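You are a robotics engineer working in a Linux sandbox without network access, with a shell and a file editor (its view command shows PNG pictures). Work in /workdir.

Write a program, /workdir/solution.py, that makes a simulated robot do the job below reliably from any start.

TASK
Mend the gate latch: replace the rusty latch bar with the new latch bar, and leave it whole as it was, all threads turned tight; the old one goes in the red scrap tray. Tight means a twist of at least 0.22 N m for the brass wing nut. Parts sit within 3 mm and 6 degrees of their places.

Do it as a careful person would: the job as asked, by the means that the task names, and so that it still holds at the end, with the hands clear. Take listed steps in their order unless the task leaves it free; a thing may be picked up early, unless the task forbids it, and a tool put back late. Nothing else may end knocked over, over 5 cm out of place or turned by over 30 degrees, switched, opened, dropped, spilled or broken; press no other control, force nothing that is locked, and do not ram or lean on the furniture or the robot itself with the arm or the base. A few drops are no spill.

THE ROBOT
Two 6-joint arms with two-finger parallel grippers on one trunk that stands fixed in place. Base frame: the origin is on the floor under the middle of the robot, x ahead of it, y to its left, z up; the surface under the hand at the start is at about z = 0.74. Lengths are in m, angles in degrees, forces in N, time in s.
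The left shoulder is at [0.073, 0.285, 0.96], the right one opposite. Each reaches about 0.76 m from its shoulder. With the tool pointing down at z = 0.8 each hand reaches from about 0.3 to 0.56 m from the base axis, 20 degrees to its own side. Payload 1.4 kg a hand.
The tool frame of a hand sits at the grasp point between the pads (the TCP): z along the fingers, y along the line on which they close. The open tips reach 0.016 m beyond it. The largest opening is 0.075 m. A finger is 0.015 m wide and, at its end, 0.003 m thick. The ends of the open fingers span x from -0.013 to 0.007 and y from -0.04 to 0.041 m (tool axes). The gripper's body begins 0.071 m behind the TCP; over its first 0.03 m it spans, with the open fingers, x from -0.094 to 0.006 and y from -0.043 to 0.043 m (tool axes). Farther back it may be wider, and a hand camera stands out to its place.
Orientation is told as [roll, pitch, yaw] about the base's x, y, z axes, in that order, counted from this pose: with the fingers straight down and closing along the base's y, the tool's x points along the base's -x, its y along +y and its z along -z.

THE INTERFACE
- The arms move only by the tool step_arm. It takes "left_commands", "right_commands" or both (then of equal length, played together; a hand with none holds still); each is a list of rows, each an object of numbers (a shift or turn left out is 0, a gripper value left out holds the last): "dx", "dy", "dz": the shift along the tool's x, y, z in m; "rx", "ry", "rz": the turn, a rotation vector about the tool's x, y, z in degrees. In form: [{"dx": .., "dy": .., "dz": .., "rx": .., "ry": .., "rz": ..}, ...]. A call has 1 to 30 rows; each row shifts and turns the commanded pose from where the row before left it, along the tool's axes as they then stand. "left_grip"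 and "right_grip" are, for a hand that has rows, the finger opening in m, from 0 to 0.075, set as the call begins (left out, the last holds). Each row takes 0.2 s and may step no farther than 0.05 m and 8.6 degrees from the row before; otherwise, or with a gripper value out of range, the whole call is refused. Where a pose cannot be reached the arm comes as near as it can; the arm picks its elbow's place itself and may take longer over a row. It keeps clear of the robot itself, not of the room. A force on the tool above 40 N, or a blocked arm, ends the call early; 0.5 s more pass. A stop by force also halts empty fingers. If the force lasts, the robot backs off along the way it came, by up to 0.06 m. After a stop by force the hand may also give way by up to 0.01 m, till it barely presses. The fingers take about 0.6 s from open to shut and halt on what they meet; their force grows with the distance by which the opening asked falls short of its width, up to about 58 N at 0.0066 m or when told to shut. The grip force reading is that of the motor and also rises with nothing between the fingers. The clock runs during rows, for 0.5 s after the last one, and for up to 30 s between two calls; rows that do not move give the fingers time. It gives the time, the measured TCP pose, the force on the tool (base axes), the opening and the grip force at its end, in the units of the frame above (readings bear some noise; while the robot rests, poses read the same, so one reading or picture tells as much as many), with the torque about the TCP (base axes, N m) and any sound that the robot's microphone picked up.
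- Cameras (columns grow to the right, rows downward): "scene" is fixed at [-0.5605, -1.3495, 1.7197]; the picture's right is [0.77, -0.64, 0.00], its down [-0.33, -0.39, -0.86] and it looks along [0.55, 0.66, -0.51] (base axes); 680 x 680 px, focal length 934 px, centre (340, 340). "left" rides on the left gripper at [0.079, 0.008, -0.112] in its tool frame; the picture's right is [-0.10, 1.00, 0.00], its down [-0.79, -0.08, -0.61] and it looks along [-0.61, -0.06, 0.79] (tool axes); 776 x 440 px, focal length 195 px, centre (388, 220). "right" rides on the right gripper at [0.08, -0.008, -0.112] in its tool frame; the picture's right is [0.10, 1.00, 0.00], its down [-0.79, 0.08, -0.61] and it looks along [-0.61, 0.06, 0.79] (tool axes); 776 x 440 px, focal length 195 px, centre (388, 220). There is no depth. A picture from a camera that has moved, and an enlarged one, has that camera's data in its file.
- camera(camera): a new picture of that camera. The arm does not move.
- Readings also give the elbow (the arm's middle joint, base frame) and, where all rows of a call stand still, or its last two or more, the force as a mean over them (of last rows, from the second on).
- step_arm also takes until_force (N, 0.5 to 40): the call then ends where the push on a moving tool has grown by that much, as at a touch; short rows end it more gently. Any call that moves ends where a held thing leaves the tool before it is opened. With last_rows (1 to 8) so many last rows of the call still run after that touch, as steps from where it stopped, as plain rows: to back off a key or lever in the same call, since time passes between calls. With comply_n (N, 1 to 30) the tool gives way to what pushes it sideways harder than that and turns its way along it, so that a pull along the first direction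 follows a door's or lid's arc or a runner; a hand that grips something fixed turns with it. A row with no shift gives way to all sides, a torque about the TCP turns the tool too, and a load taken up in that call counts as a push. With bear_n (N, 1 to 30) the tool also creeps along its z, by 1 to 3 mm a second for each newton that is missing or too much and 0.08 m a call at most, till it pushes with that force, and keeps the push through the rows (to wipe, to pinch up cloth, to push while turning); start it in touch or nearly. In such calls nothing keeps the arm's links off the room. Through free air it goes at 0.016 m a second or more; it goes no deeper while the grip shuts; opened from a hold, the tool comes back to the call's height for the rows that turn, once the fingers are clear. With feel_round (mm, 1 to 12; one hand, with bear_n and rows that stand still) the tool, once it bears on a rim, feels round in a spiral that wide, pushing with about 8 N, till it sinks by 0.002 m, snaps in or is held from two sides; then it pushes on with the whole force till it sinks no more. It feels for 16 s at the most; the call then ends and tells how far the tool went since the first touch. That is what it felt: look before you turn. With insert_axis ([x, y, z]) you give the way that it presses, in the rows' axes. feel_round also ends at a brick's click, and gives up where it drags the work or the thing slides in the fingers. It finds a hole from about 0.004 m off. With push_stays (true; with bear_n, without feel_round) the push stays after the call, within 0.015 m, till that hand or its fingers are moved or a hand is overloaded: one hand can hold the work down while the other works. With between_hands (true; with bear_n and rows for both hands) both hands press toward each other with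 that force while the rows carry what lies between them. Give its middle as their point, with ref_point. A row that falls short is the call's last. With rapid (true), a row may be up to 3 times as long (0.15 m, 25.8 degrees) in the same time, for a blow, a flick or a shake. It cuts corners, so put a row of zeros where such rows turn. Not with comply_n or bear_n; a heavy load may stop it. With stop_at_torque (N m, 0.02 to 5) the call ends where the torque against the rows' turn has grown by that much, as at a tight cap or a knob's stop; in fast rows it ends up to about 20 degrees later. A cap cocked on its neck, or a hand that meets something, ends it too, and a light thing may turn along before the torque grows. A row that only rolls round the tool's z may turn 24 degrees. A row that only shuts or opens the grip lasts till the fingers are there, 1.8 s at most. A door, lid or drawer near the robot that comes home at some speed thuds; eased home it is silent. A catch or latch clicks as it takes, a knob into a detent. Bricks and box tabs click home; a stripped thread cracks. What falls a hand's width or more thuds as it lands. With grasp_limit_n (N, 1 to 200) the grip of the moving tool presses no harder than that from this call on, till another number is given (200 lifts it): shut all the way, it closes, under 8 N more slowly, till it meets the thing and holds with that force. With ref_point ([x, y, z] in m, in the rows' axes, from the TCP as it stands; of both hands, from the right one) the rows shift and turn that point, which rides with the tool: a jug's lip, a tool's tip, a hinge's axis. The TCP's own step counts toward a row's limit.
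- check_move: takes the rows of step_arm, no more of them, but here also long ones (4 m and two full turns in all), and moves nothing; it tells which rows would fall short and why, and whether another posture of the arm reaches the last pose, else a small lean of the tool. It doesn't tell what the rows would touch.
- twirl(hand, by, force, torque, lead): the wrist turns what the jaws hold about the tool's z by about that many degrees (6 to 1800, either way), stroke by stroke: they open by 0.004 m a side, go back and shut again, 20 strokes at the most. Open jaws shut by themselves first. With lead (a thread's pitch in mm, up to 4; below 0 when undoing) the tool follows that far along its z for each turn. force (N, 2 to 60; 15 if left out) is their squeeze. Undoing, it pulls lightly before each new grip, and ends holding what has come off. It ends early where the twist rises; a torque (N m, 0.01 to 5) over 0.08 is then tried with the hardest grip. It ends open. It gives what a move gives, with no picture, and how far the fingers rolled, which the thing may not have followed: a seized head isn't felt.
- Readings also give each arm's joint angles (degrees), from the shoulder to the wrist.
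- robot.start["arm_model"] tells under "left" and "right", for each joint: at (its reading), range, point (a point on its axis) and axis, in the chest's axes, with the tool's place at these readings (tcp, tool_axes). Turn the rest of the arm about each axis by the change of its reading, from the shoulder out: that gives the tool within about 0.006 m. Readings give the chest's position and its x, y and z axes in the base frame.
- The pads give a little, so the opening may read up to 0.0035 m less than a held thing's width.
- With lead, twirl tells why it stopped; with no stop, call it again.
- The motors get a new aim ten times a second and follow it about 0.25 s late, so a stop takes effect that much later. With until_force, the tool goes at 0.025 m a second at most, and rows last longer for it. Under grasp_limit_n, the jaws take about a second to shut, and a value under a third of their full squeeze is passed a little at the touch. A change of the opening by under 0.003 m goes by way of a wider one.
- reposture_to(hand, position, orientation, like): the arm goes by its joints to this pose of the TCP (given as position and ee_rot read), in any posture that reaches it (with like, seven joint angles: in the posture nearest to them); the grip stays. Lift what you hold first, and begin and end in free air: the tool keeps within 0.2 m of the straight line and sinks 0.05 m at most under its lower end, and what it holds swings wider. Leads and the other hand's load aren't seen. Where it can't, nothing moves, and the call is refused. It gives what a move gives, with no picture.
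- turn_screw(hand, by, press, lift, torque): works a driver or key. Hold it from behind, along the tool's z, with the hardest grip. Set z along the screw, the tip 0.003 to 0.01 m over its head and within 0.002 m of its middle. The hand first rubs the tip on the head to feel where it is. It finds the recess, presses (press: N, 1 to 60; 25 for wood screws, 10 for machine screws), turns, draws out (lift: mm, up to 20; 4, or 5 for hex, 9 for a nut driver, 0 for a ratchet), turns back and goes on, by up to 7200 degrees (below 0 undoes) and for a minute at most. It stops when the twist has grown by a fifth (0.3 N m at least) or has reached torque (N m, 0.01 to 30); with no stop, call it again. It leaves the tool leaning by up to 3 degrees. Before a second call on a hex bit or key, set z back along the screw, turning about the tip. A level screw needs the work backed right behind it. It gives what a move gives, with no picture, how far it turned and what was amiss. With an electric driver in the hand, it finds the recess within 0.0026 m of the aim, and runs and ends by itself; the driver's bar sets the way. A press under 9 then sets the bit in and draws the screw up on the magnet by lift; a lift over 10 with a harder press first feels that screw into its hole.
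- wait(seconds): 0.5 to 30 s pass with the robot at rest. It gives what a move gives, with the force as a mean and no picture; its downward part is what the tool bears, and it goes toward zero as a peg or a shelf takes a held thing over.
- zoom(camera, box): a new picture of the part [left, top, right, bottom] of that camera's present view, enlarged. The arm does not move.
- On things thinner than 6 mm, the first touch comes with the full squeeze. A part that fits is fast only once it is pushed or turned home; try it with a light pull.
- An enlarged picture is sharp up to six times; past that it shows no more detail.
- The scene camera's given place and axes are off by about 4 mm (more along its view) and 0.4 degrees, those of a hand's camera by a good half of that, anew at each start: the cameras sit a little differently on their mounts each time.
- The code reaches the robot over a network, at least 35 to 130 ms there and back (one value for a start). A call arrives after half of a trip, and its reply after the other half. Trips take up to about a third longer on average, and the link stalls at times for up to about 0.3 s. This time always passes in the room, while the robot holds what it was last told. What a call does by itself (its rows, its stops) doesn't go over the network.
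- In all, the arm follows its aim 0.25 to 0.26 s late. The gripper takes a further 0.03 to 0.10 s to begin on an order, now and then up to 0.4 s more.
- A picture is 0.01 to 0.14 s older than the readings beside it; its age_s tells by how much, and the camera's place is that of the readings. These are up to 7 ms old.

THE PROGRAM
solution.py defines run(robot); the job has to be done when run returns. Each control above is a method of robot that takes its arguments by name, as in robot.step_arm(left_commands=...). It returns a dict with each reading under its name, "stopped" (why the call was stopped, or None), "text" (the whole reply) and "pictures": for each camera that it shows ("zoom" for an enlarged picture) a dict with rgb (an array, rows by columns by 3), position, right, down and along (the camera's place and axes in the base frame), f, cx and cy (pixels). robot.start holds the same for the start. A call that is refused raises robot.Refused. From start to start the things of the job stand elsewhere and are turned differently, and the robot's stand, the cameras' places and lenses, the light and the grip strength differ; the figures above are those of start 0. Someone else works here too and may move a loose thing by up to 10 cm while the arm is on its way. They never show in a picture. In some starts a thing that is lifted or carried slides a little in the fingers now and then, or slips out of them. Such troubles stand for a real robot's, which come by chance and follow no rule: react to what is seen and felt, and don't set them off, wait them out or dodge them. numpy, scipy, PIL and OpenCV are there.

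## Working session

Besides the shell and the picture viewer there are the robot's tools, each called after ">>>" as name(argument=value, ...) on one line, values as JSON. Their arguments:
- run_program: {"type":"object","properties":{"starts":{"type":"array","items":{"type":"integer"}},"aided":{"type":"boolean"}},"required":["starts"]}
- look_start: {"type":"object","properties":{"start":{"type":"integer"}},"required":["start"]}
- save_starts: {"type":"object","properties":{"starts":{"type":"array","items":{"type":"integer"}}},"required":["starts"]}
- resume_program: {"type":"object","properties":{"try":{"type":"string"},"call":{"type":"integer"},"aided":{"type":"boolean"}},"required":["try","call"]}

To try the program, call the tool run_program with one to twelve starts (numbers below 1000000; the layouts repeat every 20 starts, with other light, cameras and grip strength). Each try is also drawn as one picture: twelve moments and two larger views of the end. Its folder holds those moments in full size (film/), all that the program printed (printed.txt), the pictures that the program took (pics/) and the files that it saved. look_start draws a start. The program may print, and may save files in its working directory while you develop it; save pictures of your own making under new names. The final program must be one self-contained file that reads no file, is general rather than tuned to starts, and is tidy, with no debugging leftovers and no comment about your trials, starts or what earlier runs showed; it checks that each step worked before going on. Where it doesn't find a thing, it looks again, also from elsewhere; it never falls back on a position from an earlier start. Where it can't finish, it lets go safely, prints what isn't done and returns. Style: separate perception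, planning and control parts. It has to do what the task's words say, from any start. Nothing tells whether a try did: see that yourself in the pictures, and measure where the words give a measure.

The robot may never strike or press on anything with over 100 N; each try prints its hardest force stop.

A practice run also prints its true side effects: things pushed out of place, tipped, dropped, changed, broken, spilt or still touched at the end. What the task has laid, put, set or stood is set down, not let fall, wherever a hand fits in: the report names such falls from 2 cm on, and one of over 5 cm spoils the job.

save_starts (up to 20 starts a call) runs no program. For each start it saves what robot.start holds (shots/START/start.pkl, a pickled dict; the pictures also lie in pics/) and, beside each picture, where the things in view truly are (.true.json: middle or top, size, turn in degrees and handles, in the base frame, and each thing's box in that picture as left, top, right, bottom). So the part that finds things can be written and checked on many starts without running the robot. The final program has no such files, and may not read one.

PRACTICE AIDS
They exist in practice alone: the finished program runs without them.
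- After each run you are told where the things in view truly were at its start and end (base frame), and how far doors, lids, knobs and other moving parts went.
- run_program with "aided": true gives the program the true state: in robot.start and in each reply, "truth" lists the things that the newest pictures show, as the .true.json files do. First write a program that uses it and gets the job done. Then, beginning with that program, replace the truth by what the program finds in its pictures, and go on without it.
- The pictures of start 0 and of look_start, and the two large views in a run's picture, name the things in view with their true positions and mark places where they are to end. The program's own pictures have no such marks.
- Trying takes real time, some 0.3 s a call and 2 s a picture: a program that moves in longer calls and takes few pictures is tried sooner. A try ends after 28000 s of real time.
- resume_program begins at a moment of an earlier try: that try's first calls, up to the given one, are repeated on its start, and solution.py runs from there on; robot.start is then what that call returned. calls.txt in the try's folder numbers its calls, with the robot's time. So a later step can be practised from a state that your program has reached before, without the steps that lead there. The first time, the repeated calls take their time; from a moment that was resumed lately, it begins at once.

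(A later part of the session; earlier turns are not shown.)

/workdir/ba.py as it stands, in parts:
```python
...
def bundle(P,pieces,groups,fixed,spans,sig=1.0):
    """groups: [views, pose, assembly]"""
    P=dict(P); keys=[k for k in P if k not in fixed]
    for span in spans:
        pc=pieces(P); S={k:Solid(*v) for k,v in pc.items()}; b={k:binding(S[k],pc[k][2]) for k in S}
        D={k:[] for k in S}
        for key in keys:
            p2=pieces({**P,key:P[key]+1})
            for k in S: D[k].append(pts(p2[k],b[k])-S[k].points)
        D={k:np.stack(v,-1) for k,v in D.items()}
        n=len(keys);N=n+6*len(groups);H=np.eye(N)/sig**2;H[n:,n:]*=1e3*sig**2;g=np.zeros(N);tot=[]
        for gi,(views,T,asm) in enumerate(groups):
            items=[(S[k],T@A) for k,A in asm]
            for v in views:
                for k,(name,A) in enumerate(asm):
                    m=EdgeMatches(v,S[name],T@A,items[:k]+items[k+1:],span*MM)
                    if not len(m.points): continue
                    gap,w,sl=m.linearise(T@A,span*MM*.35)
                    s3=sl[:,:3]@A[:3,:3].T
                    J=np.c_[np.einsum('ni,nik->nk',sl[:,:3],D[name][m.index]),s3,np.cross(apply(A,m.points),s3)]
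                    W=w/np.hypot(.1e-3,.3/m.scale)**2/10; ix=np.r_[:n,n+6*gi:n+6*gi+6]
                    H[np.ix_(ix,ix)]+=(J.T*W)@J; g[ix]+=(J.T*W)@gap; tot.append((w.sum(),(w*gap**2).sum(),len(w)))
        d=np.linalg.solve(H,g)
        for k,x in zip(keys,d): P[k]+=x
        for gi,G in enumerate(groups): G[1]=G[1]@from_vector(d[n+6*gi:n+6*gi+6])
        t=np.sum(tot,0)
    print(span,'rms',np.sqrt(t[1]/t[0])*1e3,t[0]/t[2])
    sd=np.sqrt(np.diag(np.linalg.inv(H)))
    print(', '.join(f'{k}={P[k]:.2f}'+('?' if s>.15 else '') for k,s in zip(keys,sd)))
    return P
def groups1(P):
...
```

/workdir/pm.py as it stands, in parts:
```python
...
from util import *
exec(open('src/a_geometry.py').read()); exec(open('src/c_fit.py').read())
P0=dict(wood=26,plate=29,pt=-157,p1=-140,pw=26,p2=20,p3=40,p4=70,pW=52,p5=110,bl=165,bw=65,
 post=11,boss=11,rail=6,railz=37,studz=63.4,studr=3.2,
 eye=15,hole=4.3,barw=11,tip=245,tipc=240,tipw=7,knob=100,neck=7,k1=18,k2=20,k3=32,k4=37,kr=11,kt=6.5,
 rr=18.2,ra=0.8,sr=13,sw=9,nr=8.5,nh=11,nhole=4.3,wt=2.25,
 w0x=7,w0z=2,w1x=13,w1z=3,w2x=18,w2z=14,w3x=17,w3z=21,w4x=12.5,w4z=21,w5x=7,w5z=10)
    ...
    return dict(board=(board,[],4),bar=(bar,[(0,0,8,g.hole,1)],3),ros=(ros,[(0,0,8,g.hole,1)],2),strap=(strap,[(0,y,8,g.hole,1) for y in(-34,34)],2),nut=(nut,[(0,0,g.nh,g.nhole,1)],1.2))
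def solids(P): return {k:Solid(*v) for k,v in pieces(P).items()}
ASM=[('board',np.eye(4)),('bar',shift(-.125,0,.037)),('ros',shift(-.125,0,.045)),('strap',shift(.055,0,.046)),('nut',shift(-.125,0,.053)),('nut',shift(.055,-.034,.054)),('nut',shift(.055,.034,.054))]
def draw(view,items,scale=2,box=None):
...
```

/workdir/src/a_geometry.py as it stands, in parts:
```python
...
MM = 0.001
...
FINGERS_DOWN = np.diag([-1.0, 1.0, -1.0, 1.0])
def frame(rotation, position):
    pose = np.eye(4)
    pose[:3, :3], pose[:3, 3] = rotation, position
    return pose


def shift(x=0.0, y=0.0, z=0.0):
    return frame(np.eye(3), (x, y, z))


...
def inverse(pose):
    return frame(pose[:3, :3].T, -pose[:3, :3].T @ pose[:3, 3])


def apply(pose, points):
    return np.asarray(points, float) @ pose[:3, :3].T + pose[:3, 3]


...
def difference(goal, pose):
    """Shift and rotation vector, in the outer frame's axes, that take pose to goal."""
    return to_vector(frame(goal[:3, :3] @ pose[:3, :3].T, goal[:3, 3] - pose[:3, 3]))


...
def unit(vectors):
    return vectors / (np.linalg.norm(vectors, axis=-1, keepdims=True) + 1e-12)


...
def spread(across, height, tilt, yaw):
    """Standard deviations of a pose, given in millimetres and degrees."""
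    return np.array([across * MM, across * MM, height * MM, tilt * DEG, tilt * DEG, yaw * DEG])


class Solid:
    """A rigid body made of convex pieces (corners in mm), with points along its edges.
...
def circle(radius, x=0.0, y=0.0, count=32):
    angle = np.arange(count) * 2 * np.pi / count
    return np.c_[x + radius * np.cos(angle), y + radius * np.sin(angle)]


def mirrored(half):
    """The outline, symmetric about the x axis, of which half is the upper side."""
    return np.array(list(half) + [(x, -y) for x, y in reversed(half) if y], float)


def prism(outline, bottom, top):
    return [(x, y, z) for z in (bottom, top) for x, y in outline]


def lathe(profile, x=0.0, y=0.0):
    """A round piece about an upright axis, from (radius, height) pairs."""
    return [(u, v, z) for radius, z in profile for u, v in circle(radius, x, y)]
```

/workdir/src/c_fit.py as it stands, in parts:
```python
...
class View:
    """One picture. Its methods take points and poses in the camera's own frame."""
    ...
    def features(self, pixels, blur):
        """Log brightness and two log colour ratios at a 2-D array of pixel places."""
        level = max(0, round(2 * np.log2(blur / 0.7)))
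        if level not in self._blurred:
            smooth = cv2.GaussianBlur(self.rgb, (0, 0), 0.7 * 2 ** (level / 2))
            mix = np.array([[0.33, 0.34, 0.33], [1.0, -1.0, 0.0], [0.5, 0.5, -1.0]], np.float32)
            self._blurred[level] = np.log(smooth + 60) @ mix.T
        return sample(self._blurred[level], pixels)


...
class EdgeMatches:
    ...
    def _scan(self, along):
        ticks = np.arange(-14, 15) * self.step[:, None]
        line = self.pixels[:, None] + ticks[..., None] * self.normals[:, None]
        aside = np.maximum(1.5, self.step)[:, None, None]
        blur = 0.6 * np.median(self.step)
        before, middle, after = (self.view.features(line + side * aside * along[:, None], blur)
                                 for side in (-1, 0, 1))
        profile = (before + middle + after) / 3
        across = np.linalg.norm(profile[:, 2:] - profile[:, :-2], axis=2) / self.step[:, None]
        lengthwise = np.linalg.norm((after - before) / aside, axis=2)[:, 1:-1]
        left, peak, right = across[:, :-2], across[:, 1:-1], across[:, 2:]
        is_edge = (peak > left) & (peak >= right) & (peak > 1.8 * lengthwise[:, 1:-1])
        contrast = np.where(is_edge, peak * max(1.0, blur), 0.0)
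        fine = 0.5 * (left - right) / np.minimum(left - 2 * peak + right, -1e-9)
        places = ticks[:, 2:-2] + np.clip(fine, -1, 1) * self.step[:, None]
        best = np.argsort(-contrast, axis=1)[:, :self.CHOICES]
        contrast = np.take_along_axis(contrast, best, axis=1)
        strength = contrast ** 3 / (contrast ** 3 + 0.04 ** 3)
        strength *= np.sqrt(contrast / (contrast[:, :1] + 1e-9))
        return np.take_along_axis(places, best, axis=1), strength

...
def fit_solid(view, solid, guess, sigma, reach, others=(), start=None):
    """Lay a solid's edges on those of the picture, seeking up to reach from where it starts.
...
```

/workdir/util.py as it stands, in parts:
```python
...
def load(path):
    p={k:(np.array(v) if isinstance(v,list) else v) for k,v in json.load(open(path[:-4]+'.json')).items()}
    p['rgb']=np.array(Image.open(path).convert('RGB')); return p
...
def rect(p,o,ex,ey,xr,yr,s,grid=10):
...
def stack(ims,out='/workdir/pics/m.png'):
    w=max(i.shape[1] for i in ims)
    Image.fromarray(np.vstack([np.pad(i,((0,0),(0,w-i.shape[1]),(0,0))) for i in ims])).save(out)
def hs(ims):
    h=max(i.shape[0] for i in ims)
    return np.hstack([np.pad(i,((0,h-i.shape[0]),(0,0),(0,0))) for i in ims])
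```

View /workdir/pics/m.png

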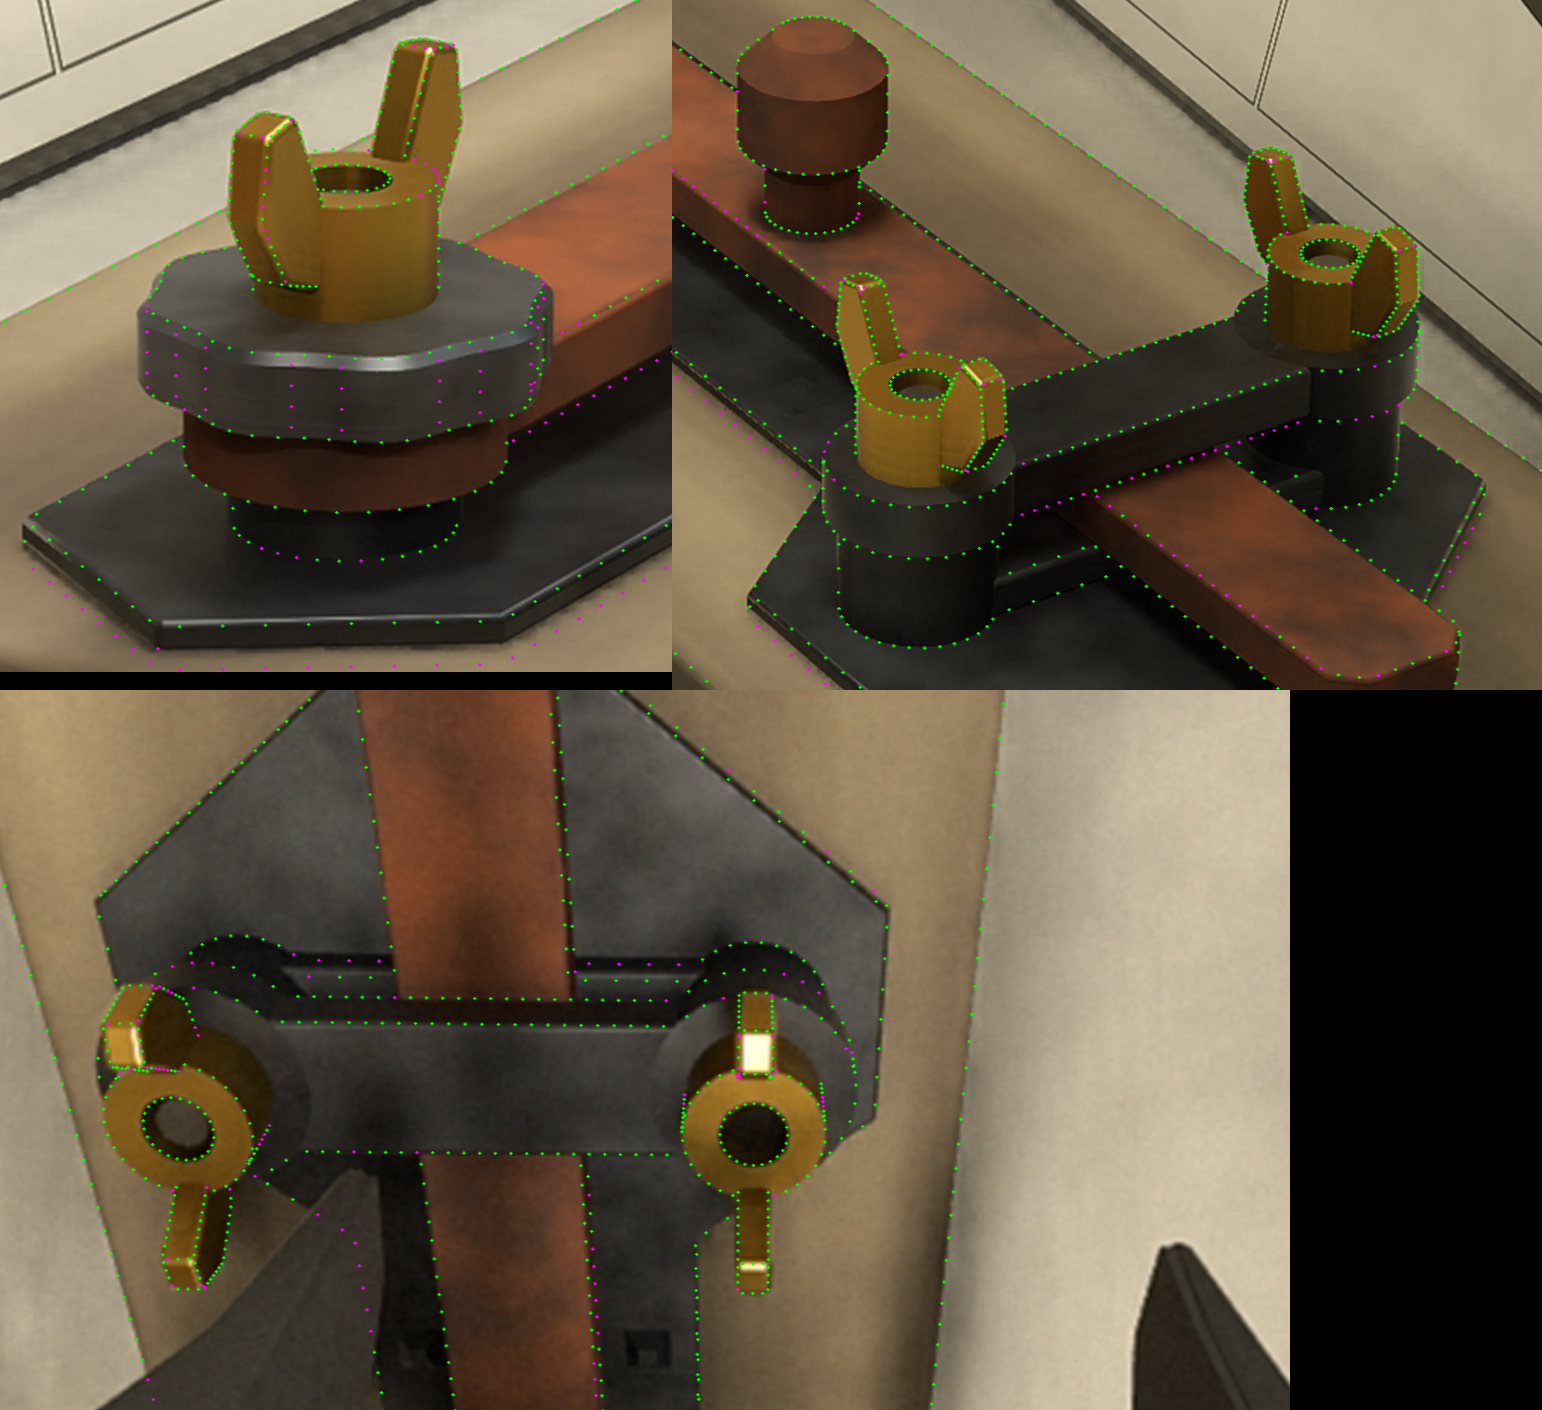

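```bash
cd /workdir; cat > solution.py <<'E'
import numpy as np, pickle, time
from scipy.spatial.transform import Rotation as Ro
R0=np.diag([-1.,1,-1])
def Rm(rpy): return Ro.from_euler('xyz',rpy,degrees=True).as_matrix()@R0
def run(robot):
    s=robot.start
    T={t['name']:t for t in s['truth']}
    ST={H:{'p':np.array(s[H+'_position']),'R':Rm(s[H+'_ee_rot'])} for H in('left','right')}
    log=[];moves=[]
    def go(H,p,rpy,step=0.03,**kw):
        st=ST[H]
        p=np.array(p,float);R=Rm(rpy)
        rv=Ro.from_matrix(st['R'].T@R).as_rotvec()
        n=int(max(1,np.ceil(np.linalg.norm(p-st['p'])/step),np.ceil(np.degrees(np.linalg.norm(rv))/8)))
        rows=[];Rc=st['R']
        for i in range(n):
            d=Rc.T@(p-st['p'])/n; r=np.degrees(rv)/n
            rows.append(dict(zip(['dx','dy','dz','rx','ry','rz'],map(float,[*d,*r])))); Rc=Rc@Ro.from_rotvec(rv/n).as_matrix()
        o=robot.step_arm(**{H+'_commands':rows},**kw)
        st['p'],st['R']=p,R
        st['o']={k:v for k,v in o.items() if k not in('pictures','truth')}
        moves.append((H,p,R,st['o']))
        return o
    def pic(H,zoom=None,cam=None):
        o=robot.camera(camera=H) if zoom is None else robot.zoom(camera=cam or H,box=zoom)
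        log.append((list(o['pictures'].values())[0],ST[H]['o'],cam or H))
    b=np.array(T['latch board']['centre']);yaw=np.radians(T['latch board']['yaw'])
    ex=np.array([np.cos(yaw),np.sin(yaw),0]);ey=np.array([-ex[1],ex[0],0])
    B=lambda x,y,z:np.array([*(b+x*ex+y*ey)[:2],z])
    Z=[148,10,628,282]
    go('left',[.28,.3,.97],[0,0,0])
    for x,y,z,yw in [(.055,-.034,.92,0),(.055,-.034,.85,0),(.055,-.034,.85,50),(.055,-.034,.85,100),(.055,-.034,.85,50),(.055,-.034,.85,0),(.055,-.034,.85,-60),(.055,-.034,.85,0),(-.025,0,.85,0),(.14,0,.82,0),(.055,.02,.85,0)]:
        if z==.85 and y==.02: go('right',B(.14,0,.86),[0,0,0])
        go('right',B(x,y,z),[0,0,yw]); pic('right',Z)
    go('right',[.3,-.45,.95],[0,0,0])
    for x,y,z,yw in [(-.125,0,.92,0),(-.125,0,.85,0),(-.125,0,.85,-50),(-.125,0,.85,-100),(-.125,0,.85,-50),(-.125,0,.85,0),(-.125,0,.85,50),(-.125,0,.85,0),(-.07,-.05,.85,0)]:
        go('left',B(x,y,z),[0,0,yw]); pic('left',Z)
    sc=s['pictures']['scene']
    if sc['position'][2]<1.25 and sc['position'][1]<0:
        p=np.array([.36,-.4,1.0]); d=p-sc['position']; az=np.degrees(np.arctan2(d[1],d[0]))
        for yw in (az-90,az):
            go('right',p,[0,0,yw],right_grip=.04)
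            for c,r in((.0,.04),(.13,.17)):
                d=p+[0,0,c]-sc['position'];z=d@sc['along'];u=sc['cx']+sc['f']*(d@sc['right'])/z;v=sc['cy']+sc['f']*(d@sc['down'])/z;h=r*sc['f']/z
                pic('right',[int(np.clip(a,0,680)) for a in(u-h,v-h,u+h,v+h)],'scene')
    pickle.dump((log,moves,T),open('log.pkl','wb'))
E
```

```text
(no output)
```

>>> run_program(starts=[10,11,6,4], aided=true)

```text
start 10: the program ran to its end; ended at 43 s after 49 calls; force stops 0; side effects: none; picture: runs/004_start10/film.png
truly, at the start (base frame, m): latch board middle [0.241, -0.116, 0.772], turned -111.0 degrees; new latch bar middle [0.315, -0.42, 0.758], turned -37.0 degrees; iron rosette middle [0.287, 0.001, 0.789], turned -111.0 degrees; guide strap middle [0.221, -0.167, 0.79], turned -21.0 degrees; brass wing nut middle [0.287, 0.001, 0.803], turned -111.0 degrees; brass wing nut middle [0.189, -0.154, 0.805], turned -111.0 degrees; brass wing nut middle [0.252, -0.179, 0.805], turned -111.0 degrees; rusty latch bar middle [0.245, -0.106, 0.795], turned -111.0 degrees; red scrap tray top [0.29, 0.215, 0.744], turned -90.0 degrees; gate latch leaflet middle [0.467, -0.081, 0.888], turned -85.0 degrees; red scrap tray middle [0.29, 0.215, 0.755], turned -90.0 degrees
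truly, at the end (base frame, m): latch board middle [0.241, -0.116, 0.772], turned -111.0 degrees; new latch bar middle [0.315, -0.42, 0.758], turned -37.0 degrees; iron rosette middle [0.287, 0.001, 0.789], turned -111.0 degrees; guide strap middle [0.221, -0.167, 0.79], turned -21.0 degrees; brass wing nut middle [0.287, 0.001, 0.803], turned -111.0 degrees; brass wing nut middle [0.189, -0.154, 0.805], turned -111.0 degrees; brass wing nut middle [0.252, -0.179, 0.805], turned -111.0 degrees; rusty latch bar middle [0.245, -0.106, 0.795], turned -111.0 degrees; red scrap tray top [0.29, 0.215, 0.744], turned -90.0 degrees; gate latch leaflet middle [0.467, -0.081, 0.888], turned -85.0 degrees; red scrap tray middle [0.29, 0.215, 0.755], turned -90.0 degrees

start 11: the program ran to its end; ended at 43 s after 43 calls; force stops 0; side effects: none; picture: runs/004_start11/film.png
truly, at the start (base frame, m): latch board middle [0.358, -0.081, 0.772], turned -61.0 degrees; new latch bar middle [0.421, -0.375, 0.758], turned -14.0 degrees; iron rosette middle [0.297, 0.028, 0.789], turned -61.0 degrees; guide strap middle [0.385, -0.129, 0.79], turned 29.0 degrees; brass wing nut middle [0.297, 0.028, 0.803], turned -61.0 degrees; brass wing nut middle [0.355, -0.146, 0.805], turned -61.0 degrees; brass wing nut middle [0.415, -0.112, 0.805], turned -61.0 degrees; rusty latch bar middle [0.353, -0.072, 0.795], turned -61.0 degrees; red scrap tray top [0.39, 0.215, 0.744], turned -90.0 degrees; red scrap tray middle [0.39, 0.215, 0.755], turned -90.0 degrees; gate latch leaflet middle [0.581, -0.083, 0.888], turned -92.0 degrees; beeswax candle middle [0.285, 0.464, 0.783], turned -90.0 degrees; beeswax candle middle [0.285, 0.512, 0.783], turned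 -90.0 degrees
truly, at the end (base frame, m): latch board middle [0.358, -0.081, 0.772], turned -61.0 degrees; new latch bar middle [0.421, -0.375, 0.758], turned -14.0 degrees; iron rosette middle [0.297, 0.028, 0.789], turned -61.0 degrees; guide strap middle [0.385, -0.129, 0.79], turned 29.0 degrees; brass wing nut middle [0.297, 0.028, 0.803], turned -61.0 degrees; brass wing nut middle [0.355, -0.146, 0.805], turned -61.0 degrees; brass wing nut middle [0.415, -0.112, 0.805], turned -61.0 degrees; rusty latch bar middle [0.353, -0.072, 0.795], turned -61.0 degrees; red scrap tray top [0.39, 0.215, 0.744], turned -90.0 degrees; gate latch leaflet middle [0.581, -0.083, 0.888], turned -92.0 degrees; red scrap tray middle [0.39, 0.215, 0.755], turned -90.0 degrees

start 6: the program ran to its end; ended at 43 s after 43 calls; force stops 0; side effects: none; picture: runs/004_start6/film.png
truly, at the start (base frame, m): latch board middle [0.35, -0.102, 0.772], turned -88.0 degrees; new latch bar middle [0.411, -0.385, 0.758], turned -138.0 degrees; iron rosette middle [0.344, 0.023, 0.789], turned -88.0 degrees; guide strap middle [0.352, -0.157, 0.79], turned 2.0 degrees; brass wing nut middle [0.344, 0.023, 0.803], turned -88.0 degrees; brass wing nut middle [0.318, -0.158, 0.805], turned -88.0 degrees; brass wing nut middle [0.386, -0.155, 0.805], turned -88.0 degrees; rusty latch bar middle [0.349, -0.092, 0.795], turned -88.0 degrees; red scrap tray top [0.44, 0.165, 0.744], turned -90.0 degrees; red scrap tray middle [0.44, 0.165, 0.755], turned -90.0 degrees; gate latch leaflet middle [0.608, -0.131, 0.888], turned -85.0 degrees; beeswax candle middle [0.335, 0.414, 0.783], turned -90.0 degrees; beeswax candle middle [0.335, 0.462, 0.783], turned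 -90.0 degrees; brass spacer middle [0.205, 0.45, 0.757], turned -90.0 degrees; beeswax candle middle [0.335, 0.51, 0.783], turned -90.0 degrees
truly, at the end (base frame, m): latch board middle [0.35, -0.102, 0.772], turned -88.0 degrees; new latch bar middle [0.411, -0.385, 0.758], turned -138.0 degrees; iron rosette middle [0.344, 0.023, 0.789], turned -88.0 degrees; guide strap middle [0.352, -0.157, 0.79], turned 2.0 degrees; brass wing nut middle [0.344, 0.023, 0.803], turned -88.0 degrees; brass wing nut middle [0.318, -0.158, 0.805], turned -88.0 degrees; brass wing nut middle [0.386, -0.155, 0.805], turned -88.0 degrees; rusty latch bar middle [0.349, -0.092, 0.795], turned -88.0 degrees; red scrap tray top [0.44, 0.165, 0.744], turned -90.0 degrees; red scrap tray middle [0.44, 0.165, 0.755], turned -90.0 degrees; gate latch leaflet middle [0.608, -0.131, 0.888], turned -85.0 degrees

start 4: the program ran to its end; ended at 45 s after 43 calls; force stops 0; side effects: none; picture: runs/004_start4/film.png
truly, at the start (base frame, m): latch board middle [0.301, -0.058, 0.772], turned -82.0 degrees; new latch bar middle [0.3, -0.295, 0.758], turned -1.0 degrees; iron rosette middle [0.283, 0.066, 0.789], turned -82.0 degrees; guide strap middle [0.308, -0.112, 0.79], turned 8.0 degrees; brass wing nut middle [0.283, 0.066, 0.803], turned -82.0 degrees; brass wing nut middle [0.275, -0.117, 0.805], turned -82.0 degrees; brass wing nut middle [0.342, -0.108, 0.805], turned -82.0 degrees; rusty latch bar middle [0.299, -0.048, 0.795], turned -82.0 degrees; red scrap tray top [0.34, 0.215, 0.744], turned -90.0 degrees; gate latch leaflet middle [0.515, -0.101, 0.888], turned -90.0 degrees; red scrap tray middle [0.34, 0.215, 0.755], turned -90.0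 degrees; beeswax candle middle [0.235, 0.464, 0.783], turned -90.0 degrees; beeswax candle middle [0.235, 0.512, 0.783], turned -90.0 degrees
truly, at the end (base frame, m): latch board middle [0.301, -0.058, 0.772], turned -82.0 degrees; new latch bar middle [0.3, -0.295, 0.758], turned -1.0 degrees; iron rosette middle [0.283, 0.066, 0.789], turned -82.0 degrees; guide strap middle [0.308, -0.112, 0.79], turned 8.0 degrees; brass wing nut middle [0.283, 0.066, 0.803], turned -82.0 degrees; brass wing nut middle [0.275, -0.117, 0.805], turned -82.0 degrees; brass wing nut middle [0.342, -0.108, 0.805], turned -82.0 degrees; rusty latch bar middle [0.299, -0.048, 0.795], turned -82.0 degrees; red scrap tray top [0.34, 0.215, 0.744], turned -90.0 degrees; red scrap tray middle [0.34, 0.215, 0.755], turned -90.0 degrees; gate latch leaflet middle [0.515, -0.101, 0.888], turned -90.0 degrees
```

```bash
cd /workdir; cat > t2.py <<'E'
from pm import *
L,M,T=pickle.load(open('runs/004_start10/log.pkl','rb'))
ims=[]
for k,(p,o,c) in enumerate(L[-4:]):
    R=Rotation.from_euler('xyz',o['right_ee_rot'],degrees=True).as_matrix()@FINGERS_DOWN[:3,:3]
    print(o['right_position'],o['right_ee_rot'],o['right_joint angles'])
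    e=R[:,1] if k>=2 else R[:,0]
    ims.append(rect(p,o['right_position'],e,-R[:,2],(-40,40),(-30,40),7,5) if k%2==0 else rect(p,o['right_position'],e,-R[:,2],(-140,140),(-30,300),2,20))
stack([hs([ims[0],ims[2]]),hs([ims[1],ims[3]])])
E
python3 t2.py
```

```text
[0.384, -0.3351, 0.976] [0.1, 9.4, -0.5] [-5.3, 31.1, 0.0, 68.0, 90.2, 90.7, -4.6]
[0.384, -0.3351, 0.976] [0.1, 9.4, -0.5] [-5.3, 31.1, 0.0, 68.0, 90.2, 90.7, -4.6]
[0.3871, -0.3357, 0.9748] [0.0, 8.6, -0.6] [-5.3, 31.2, 0.0, 68.0, 89.3, 90.6, -4.6]
[0.3871, -0.3357, 0.9748] [0.0, 8.6, -0.6] [-5.3, 31.2, 0.0, 68.0, 89.3, 90.6, -4.6]
```

View /workdir/pics/m.png

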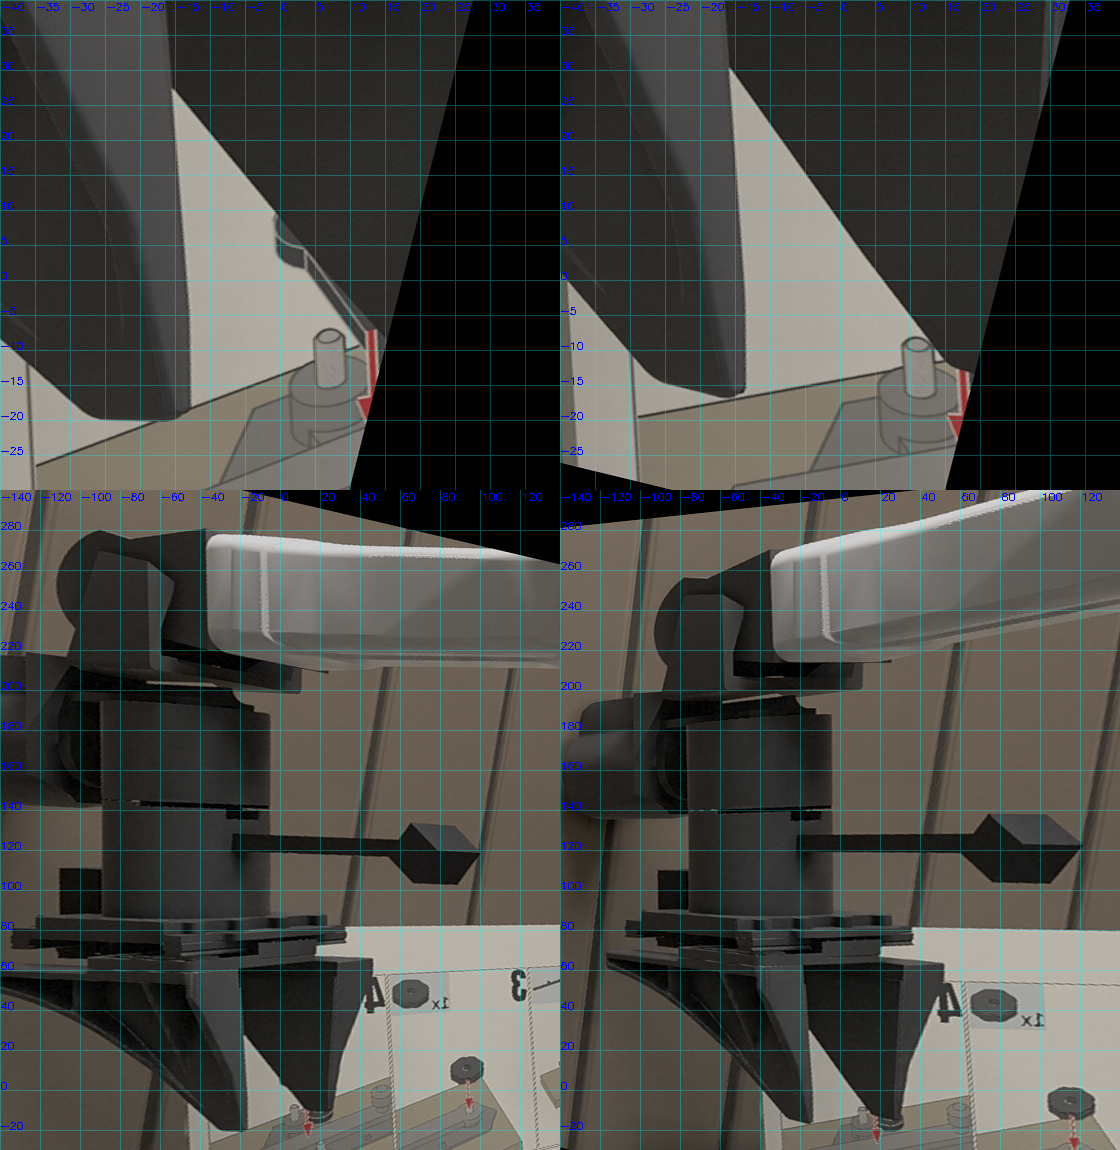

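```bash
cd /workdir; python3 - <<'E'
import re
s=open('src/c_fit.py').read()
s=s.replace('''        """Log brightness and two log colour ratios at a 2-D array of pixel places."""''','''        """Brightness and two colour differences at a 2-D array of pixel places."""''')
s=s.replace("np.log(smooth + 60) @ mix.T","smooth @ mix.T")
s=s.replace("contrast = np.where(is_edge, peak * max(1.0, blur), 0.0)","contrast = is_edge * peak * max(1.0, blur) / (profile[:, 2:-2, 0] + 60)")
open('src/c_fit.py','w').write(s)
s=open('src/a_geometry.py').read()
s=s.replace('''def prism(outline, bottom, top):
    return [(x, y, z) for z in (bottom, top) for x, y in outline]
''','''def inset(outline, distance):
    sides = unit(np.roll(outline, -1, axis=0) - outline)
    inward = np.c_[-sides[:, 1], sides[:, 0]]
    inward *= np.sign(inward[0] @ (np.mean(outline, axis=0) - outline[0]))
    previous = np.roll(inward, 1, axis=0)
    mitre = (inward + previous) / (1 + np.sum(inward * previous, axis=1))[:, None]
    return outline + distance * mitre


def prism(outline, bottom, top, bevel=0.0):
    levels = [(outline, bottom + bevel), (outline, top - bevel)]
    if bevel:
        levels += [(inset(np.array(outline, float), bevel), z) for z in (bottom, top)]
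    return [(x, y, z) for ring, z in levels for x, y in ring]
''')
open('src/a_geometry.py','w').write(s)
s=open('pm.py').read()
a=s.index('P0=dict');b=s.index('def solids')
s=s[:a]+'''P0=dict(wood=28,pb=28,plate=31,pc=.6,pt=-158,p1=-140,pw=26,p2=20,p3=40,p4=70,pW=52,p5=110,bl=165,bw=65,
 post=11,boss=10.5,rail=7.5,railz=36.5,studz=63.4,studr=3.2,
 eye=15,hole=4.3,barw=11,tip=245,tipc=241,tipw=7,bc=.6,knob=100,neck=7,k1=18,k2=20,k3=32,k4=37,kr=11,kt=6,
 rr=19,rc=.8,sr=13,sw=9,sc=.6,sb=0,nr=8.58,nh=11.3,nhole=4.1,wt=2,wc=.5,
 w0x=7,w0z=2.5,w1x=13.4,w1z=5,w2x=18,w2z=12,w3x=17,w3z=20.3,w4x=12,w4z=21,w5x=6.7,w5z=10)
def pieces(P):
    g=type('g',(),P)
    board=[prism(mirrored([(-g.bl,g.bw),(g.bl,g.bw)]),0,g.wood),
      prism(mirrored([(g.pt,0),(g.p1,g.pw),(g.p2+3,g.pw)]),g.pb,g.plate,g.pc),
      prism(mirrored([(g.p2,g.pw),(g.p3,g.pW),(g.p4,g.pW),(g.p5,0)]),g.pb,g.plate,g.pc),
      prism(circle(g.boss,-125),g.plate,37)]
    board+=[prism(circle(g.post,55,y),g.plate,46) for y in(-34,34)]
    board+=[lathe([(4,z),(4,g.studz-.8),(g.studr,g.studz)],x,y) for x,y,z in((-125,0,37),(55,-34,46),(55,34,46))]
    bar=[prism(circle(g.eye),0,8),prism(mirrored([(8,g.barw),(g.tipc,g.barw),(g.tip,g.tipw)]),0,8,g.bc),prism(circle(g.neck,g.knob),8,g.k1+.3),lathe([(g.neck,g.k1),(g.kr,g.k2),(g.kr,g.k3),(g.kt,g.k4)],g.knob)]
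    a=np.radians(np.add.outer(np.arange(8)*45,[-4,4]).ravel())
    ros=[prism(g.rr*np.c_[np.cos(a),np.sin(a)],0,8,g.rc)]
    strap=[prism(circle(g.sr,0,y),0,8) for y in(-34,34)]+[prism(mirrored([(-g.sw,28),(g.sw,28)]),g.sb,8,g.sc)]
    w=[(P[f'w{i}x'],P[f'w{i}z']) for i in range(6)]
    nut=[prism(circle(g.nr),0,g.nh)]+[[(s*x,y,z) for x,z,y in prism(w,-g.wt,g.wt,g.wc)] for s in(-1,1)]
    return dict(board=(board,[],4),bar=(bar,[(0,0,8,g.hole,1)],3),ros=(ros,[(0,0,8,g.hole,1)],2),strap=(strap,[(0,y,8,g.hole,1) for y in(-34,34)],2),nut=(nut,[(0,0,g.nh,g.nhole,1)],1.5))
'''+s[b:]
open('pm.py','w').write(s)
E
cat > t3.py <<'E'
from ba import *
P=dict(P0);G=groups1(P)
P=bundle(P,pieces,G,[k for k in P if k not in('knob',)],[3,3,3,2,2,2,2,1.5,1.5,1.5,1,1])
P=bundle(P,pieces,G,['bl','sb'],[1.2,1.2,1,1,1,.8,.8,.8,.6,.6,.6],.3)
pickle.dump((P,[g[1] for g in G]),open('P1.pkl','wb'))
# fingers
F=dict(f0=5,b0=-6,t0=3,f1=6.5,b1=-16,t1=6,z1=0,f2=7,b2=-25,t2=8,z2=-12,f3=7,b3=-50,t3=24,z3=-66,bb=-94,z4=-35,b4=-40,t4=14)
def fp(P):
    g=type('g',(),P)
    lev=lambda f,b,t,z:[(f,0,z),(b,0,z),(f,t,z),(b,t,z)]
    l=[lev(g.f0,g.b0,g.t0,16),lev(g.f1,g.b1,g.t1,g.z1),lev(g.f2,g.b2,g.t2,g.z2),lev(g.f3,g.b3,g.t3,g.z3)]
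    a=[l[0]+l[1],l[1]+l[2],l[2]+l[3],lev(-10,g.b4,g.t4,g.z4)+lev(-10,g.bb,g.t3,g.z3)]
    return dict(a=(a,[],1.5),b=([[(x,-y,z) for x,y,z in p] for p in a],[],1.5))
L=pickle.load(open('runs/003_start2/log.pkl','rb'))
def tool(o,H='right'): return frame(Rotation.from_euler('xyz',o[H+'_ee_rot'],degrees=True).as_matrix(),o[H+'_position'])@FINGERS_DOWN
asm=lambda w:[('a',shift(y=w/2)),('b',shift(y=-w/2))]
S={k:Solid(*v) for k,v in fp(F).items()}
ims=[]
for i in (42,43):
    v=View(L[i][0]);T=inverse(v.pose)@tool(L[i][1]); print(inverse(T).round(4))
    ims.append(draw(v,[(S[n],T@A) for n,A in asm(L[i][1]['right_opening'])],*((2.5,(220,170,550,440)) if i==42 else (1.6,(130,100,650,440)))))
stack([(255*(hs(ims)/255)**.6).astype(np.uint8)])
E
python3 t3.py
```

```text
1 rms 0.30168283276343344 0.6511453499816253
knob=99.86
0.6 rms 0.24058108506952747 0.7080140776296565
wood=26.16, pb=27.94, plate=30.85, pc=0.70, pt=-157.98, p1=-139.96, pw=26.01, p2=19.83, p3=40.12, p4=70.03, pW=52.04, p5=110.19, bw=64.87, post=10.95, boss=10.71, rail=7.50?, railz=36.50?, studz=63.40?, studr=3.20?, eye=14.99, hole=4.35, barw=10.85, tip=245.07, tipc=241.14, tipw=6.93, bc=0.59, knob=99.95, neck=7.03, k1=18.35?, k2=19.86, k3=32.02, k4=36.88, kr=10.96, kt=5.95?, rr=19.43, rc=0.78, sr=12.94, sw=8.93, sc=0.65, nr=8.54, nh=11.21, nhole=4.13, wt=2.06, wc=0.36, w0x=6.97?, w0z=2.57?, w1x=13.71, w1z=5.24, w2x=17.83, w2z=12.04, w3x=16.71, w3z=20.03, w4x=12.23, w4z=20.84, w5x=6.51?, w5z=10.09?
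[[ 9.620e-02 -7.865e-01 -6.100e-01  8.020e-02]
 [ 9.954e-01  7.570e-02  5.930e-02 -7.800e-03]
 [-4.000e-04 -6.129e-01  7.901e-01 -1.127e-01]
 [ 0.000e+00  0.000e+00  0.000e+00  1.000e+00]]
[[ 9.620e-02 -7.865e-01 -6.100e-01  8.020e-02]
 [ 9.954e-01  7.570e-02  5.930e-02 -7.800e-03]
 [-4.000e-04 -6.129e-01  7.901e-01 -1.127e-01]
 [ 0.000e+00  0.000e+00  0.000e+00  1.000e+00]]
```

View /workdir/pics/m.png

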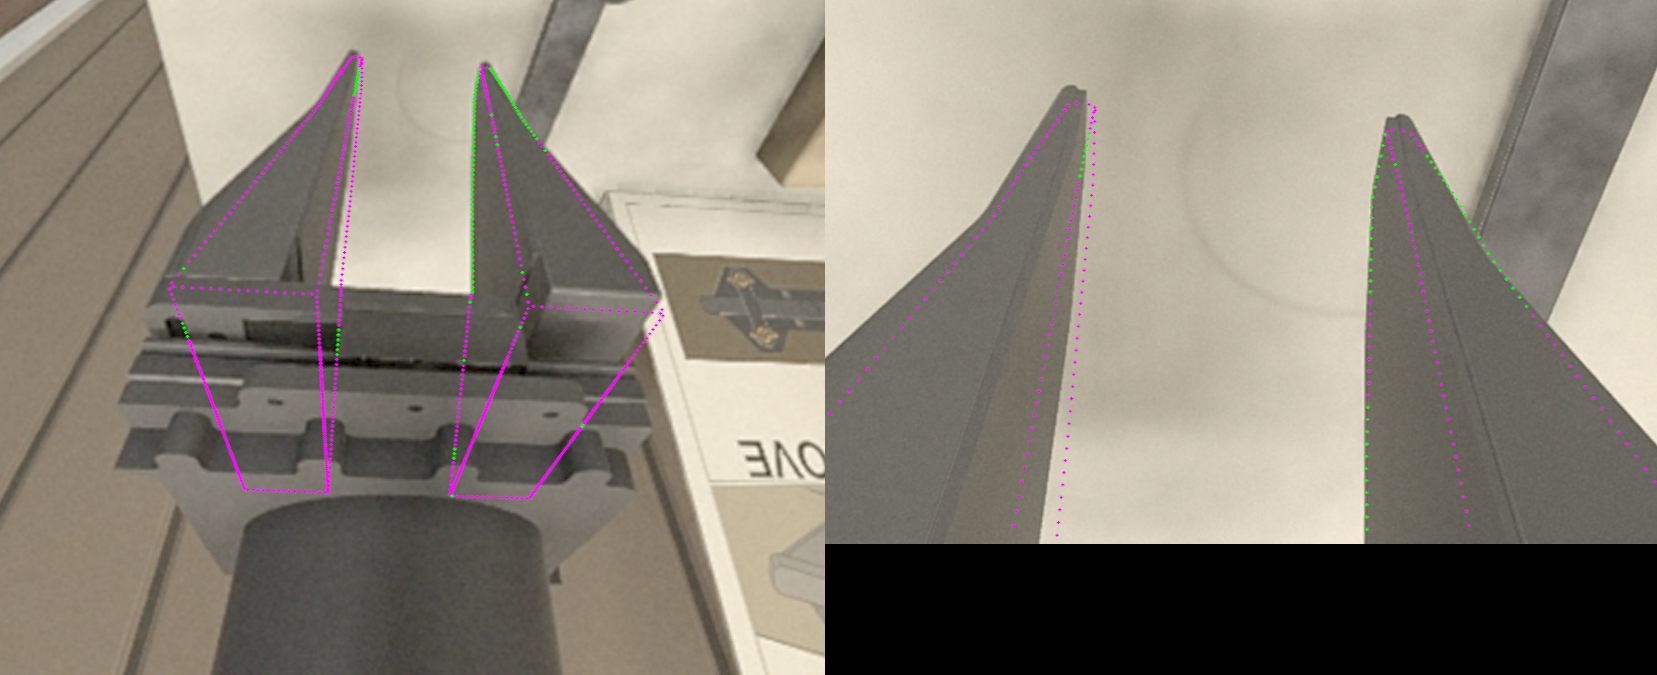

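```bash
cd /workdir; sed -i 's/,0,g.wood),/,g.w0,g.wood,g.wb),/; s/P0=dict(wood=28,/P0=dict(w0=0,wb=1.2,wood=28,/' pm.py
cat > t3.py <<'E'
from ba import *
P=dict(P0);G=groups1(P)
P=bundle(P,pieces,G,[k for k in P if k not in('knob',)],[3,3,3,2,2,2,2,1.5,1.5,1.5,1,1])
P=bundle(P,pieces,G,['tip','sb'],[1.2,1.2,1,1,1,.8,.8,.8,.6,.6,.6],.3)
pickle.dump((P,[g[1] for g in G]),open('P1.pkl','wb'))
E
python3 t3.py
cat > t4.py <<'E'
from ba import *
F=dict(y0=0,f0=6,b0=-6,t0=3,f1=6.5,b1=-16,t1=6,z1=0,f2=7,b2=-25,t2=8,z2=-14,f3=7,b3=-50,t3=24,z3=-58,u3=20,g3=7,g2=7,g0=6)
def fp(P):
    g=type('g',(),P)
    lev=lambda f,b,t,z,o,u:[(f,g.y0,z),(b,g.y0,z),(o,t,z),(b,u,z)]
    l=[lev(g.f0,g.b0,g.t0,16,g.g0,2),lev(g.f2,g.b2,g.t2,g.z2,g.g2,3),lev(g.f3,g.b3,g.t3,g.z3,g.g3,5)]
    a=[l[0]+l[1],l[1]+l[2]]
    return dict(a=(a,[],1.),b=([[(x,-y,z) for x,y,z in p] for p in a],[],1.))
L=pickle.load(open('runs/003_start2/log.pkl','rb'))
def tool(o,H='right'): return frame(Rotation.from_euler('xyz',o[H+'_ee_rot'],degrees=True).as_matrix(),o[H+'_position'])@FINGERS_DOWN
asm=lambda w:[('a',shift(y=w/2)),('b',shift(y=-w/2))]
body=Solid([prism(mirrored([(-94,70),(12,70)]),-100,-50)])
import ba
G=[]
class Multi(list): pass
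views=[]
for i in range(38,46):
    v=View(L[i][0]);T=inverse(v.pose)@tool(L[i][1]); v.blinds=[(body,T,0)]; v.asm=asm(L[i][1]['right_opening']); views.append(v)
G=[[views,T@shift(.001,-.0005),None]]
L2,_,_=pickle.load(open('runs/004_start10/log.pkl','rb'))
for k in(-4,-2):
    vs=[View(L2[k][0]),View(L2[k+1][0])];T=inverse(vs[0].pose)@tool(L2[k][1])
    for v in vs: v.asm=asm(.04); v.blinds=[(body,T@shift(z=.025),0)]
    pc=fp(F);both=Solid([apply(A,np.array(p)*MM)/MM for n,A in asm(.04) for p in pc[n][0]])
    f=max((fit_solid(vs[1],both,T,spread(8,8,2,2),.006,(),shift(a,b)@T) for a in(-.008,0,.008) for b in(-.008,0,.008)),key=lambda f:f.support);print(f.support)
    G.append([vs,f.pose,None])
F=bundle(F,fp,G,[k for k in F if k!='t3'],[3,3,2,2,2],1)
F=bundle(F,fp,G,['z3','y0','f2'],[3,3,2,2,2,1.5,1.5,1,1,1,.7,.7,.7,.7],2)
print(inverse(G[0][1])[:3,3]*1e3,difference(inverse(G[0][1]),inverse(tool(L[38][1]))@views[0].pose)*[1e3,1e3,1e3,57,57,57])
S={k:Solid(*v) for k,v in fp(F).items()}
it=lambda g,v:[(S[n],g[1]@A) for n,A in v.asm]
stack([(255*(hs([draw(views[5],it(G[0],views[5]),1.6,(130,100,650,440)),draw(G[1][0][0],it(G[1],G[1][0][0]),.8)])/255)**.6).astype(np.uint8)])
pickle.dump(F,open('F.pkl','wb'))
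E
python3 - <<'E'
s=open('/workdir/ba.py').read()
s=s.replace('''            items=[(S[k],T@A) for k,A in asm]
            for v in views:
''','''            for v in views:
                asm=getattr(v,'asm',asm); items=[(S[k],T@A) for k,A in asm]
''')
open('/workdir/ba.py','w').write(s)
E
python3 t4.py
```

```text
1 rms 0.25261205312056345 0.7044935577159365
knob=99.85
0.6 rms 0.22803056411460768 0.7174411712188212
w0=0.68, wb=0.90, wood=27.18, pb=27.98, plate=30.85, pc=0.61, pt=-157.91, p1=-139.91, pw=25.99, p2=19.84, p3=40.15, p4=70.00, pW=52.00, p5=110.11, bl=164.85, bw=64.81, post=10.93, boss=10.73, rail=7.50?, railz=36.50?, studz=63.40?, studr=3.20?, eye=14.99, hole=4.36, barw=10.84, tipc=241.10, tipw=6.93, bc=0.57, knob=99.97, neck=7.03, k1=18.49?, k2=19.85, k3=31.98, k4=36.92, kr=10.97, kt=5.90?, rr=19.44, rc=0.78, sr=12.94, sw=8.92, sc=0.60, nr=8.54, nh=11.19, nhole=4.14, wt=2.06, wc=0.38, w0x=7.00?, w0z=2.49?, w1x=13.75, w1z=5.25, w2x=17.82, w2z=11.98, w3x=16.71, w3z=20.02, w4x=12.22, w4z=20.85, w5x=6.52?, w5z=10.09?
0.6468426310446462
0.6592022302916205
2 rms 0.34586630554543224 0.6688904447703522
t3=25.93
0.7 rms 0.20208410929569884 0.5465822609978976
f0=4.83?, b0=-6.97?, t0=2.75, f1=6.50?, b1=-16.00?, t1=6.00?, z1=-0.00?, b2=-26.83?, t2=7.13, z2=-13.61?, f3=9.58?, b3=-50.90?, t3=23.42, u3=20.00?, g3=8.22?, g2=6.47, g0=5.54?
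[  75.02170889   -7.12569029 -111.98759719] [-5.32954527  0.78851832  0.57958834  0.32532404  1.02489945 -0.36819157]
```

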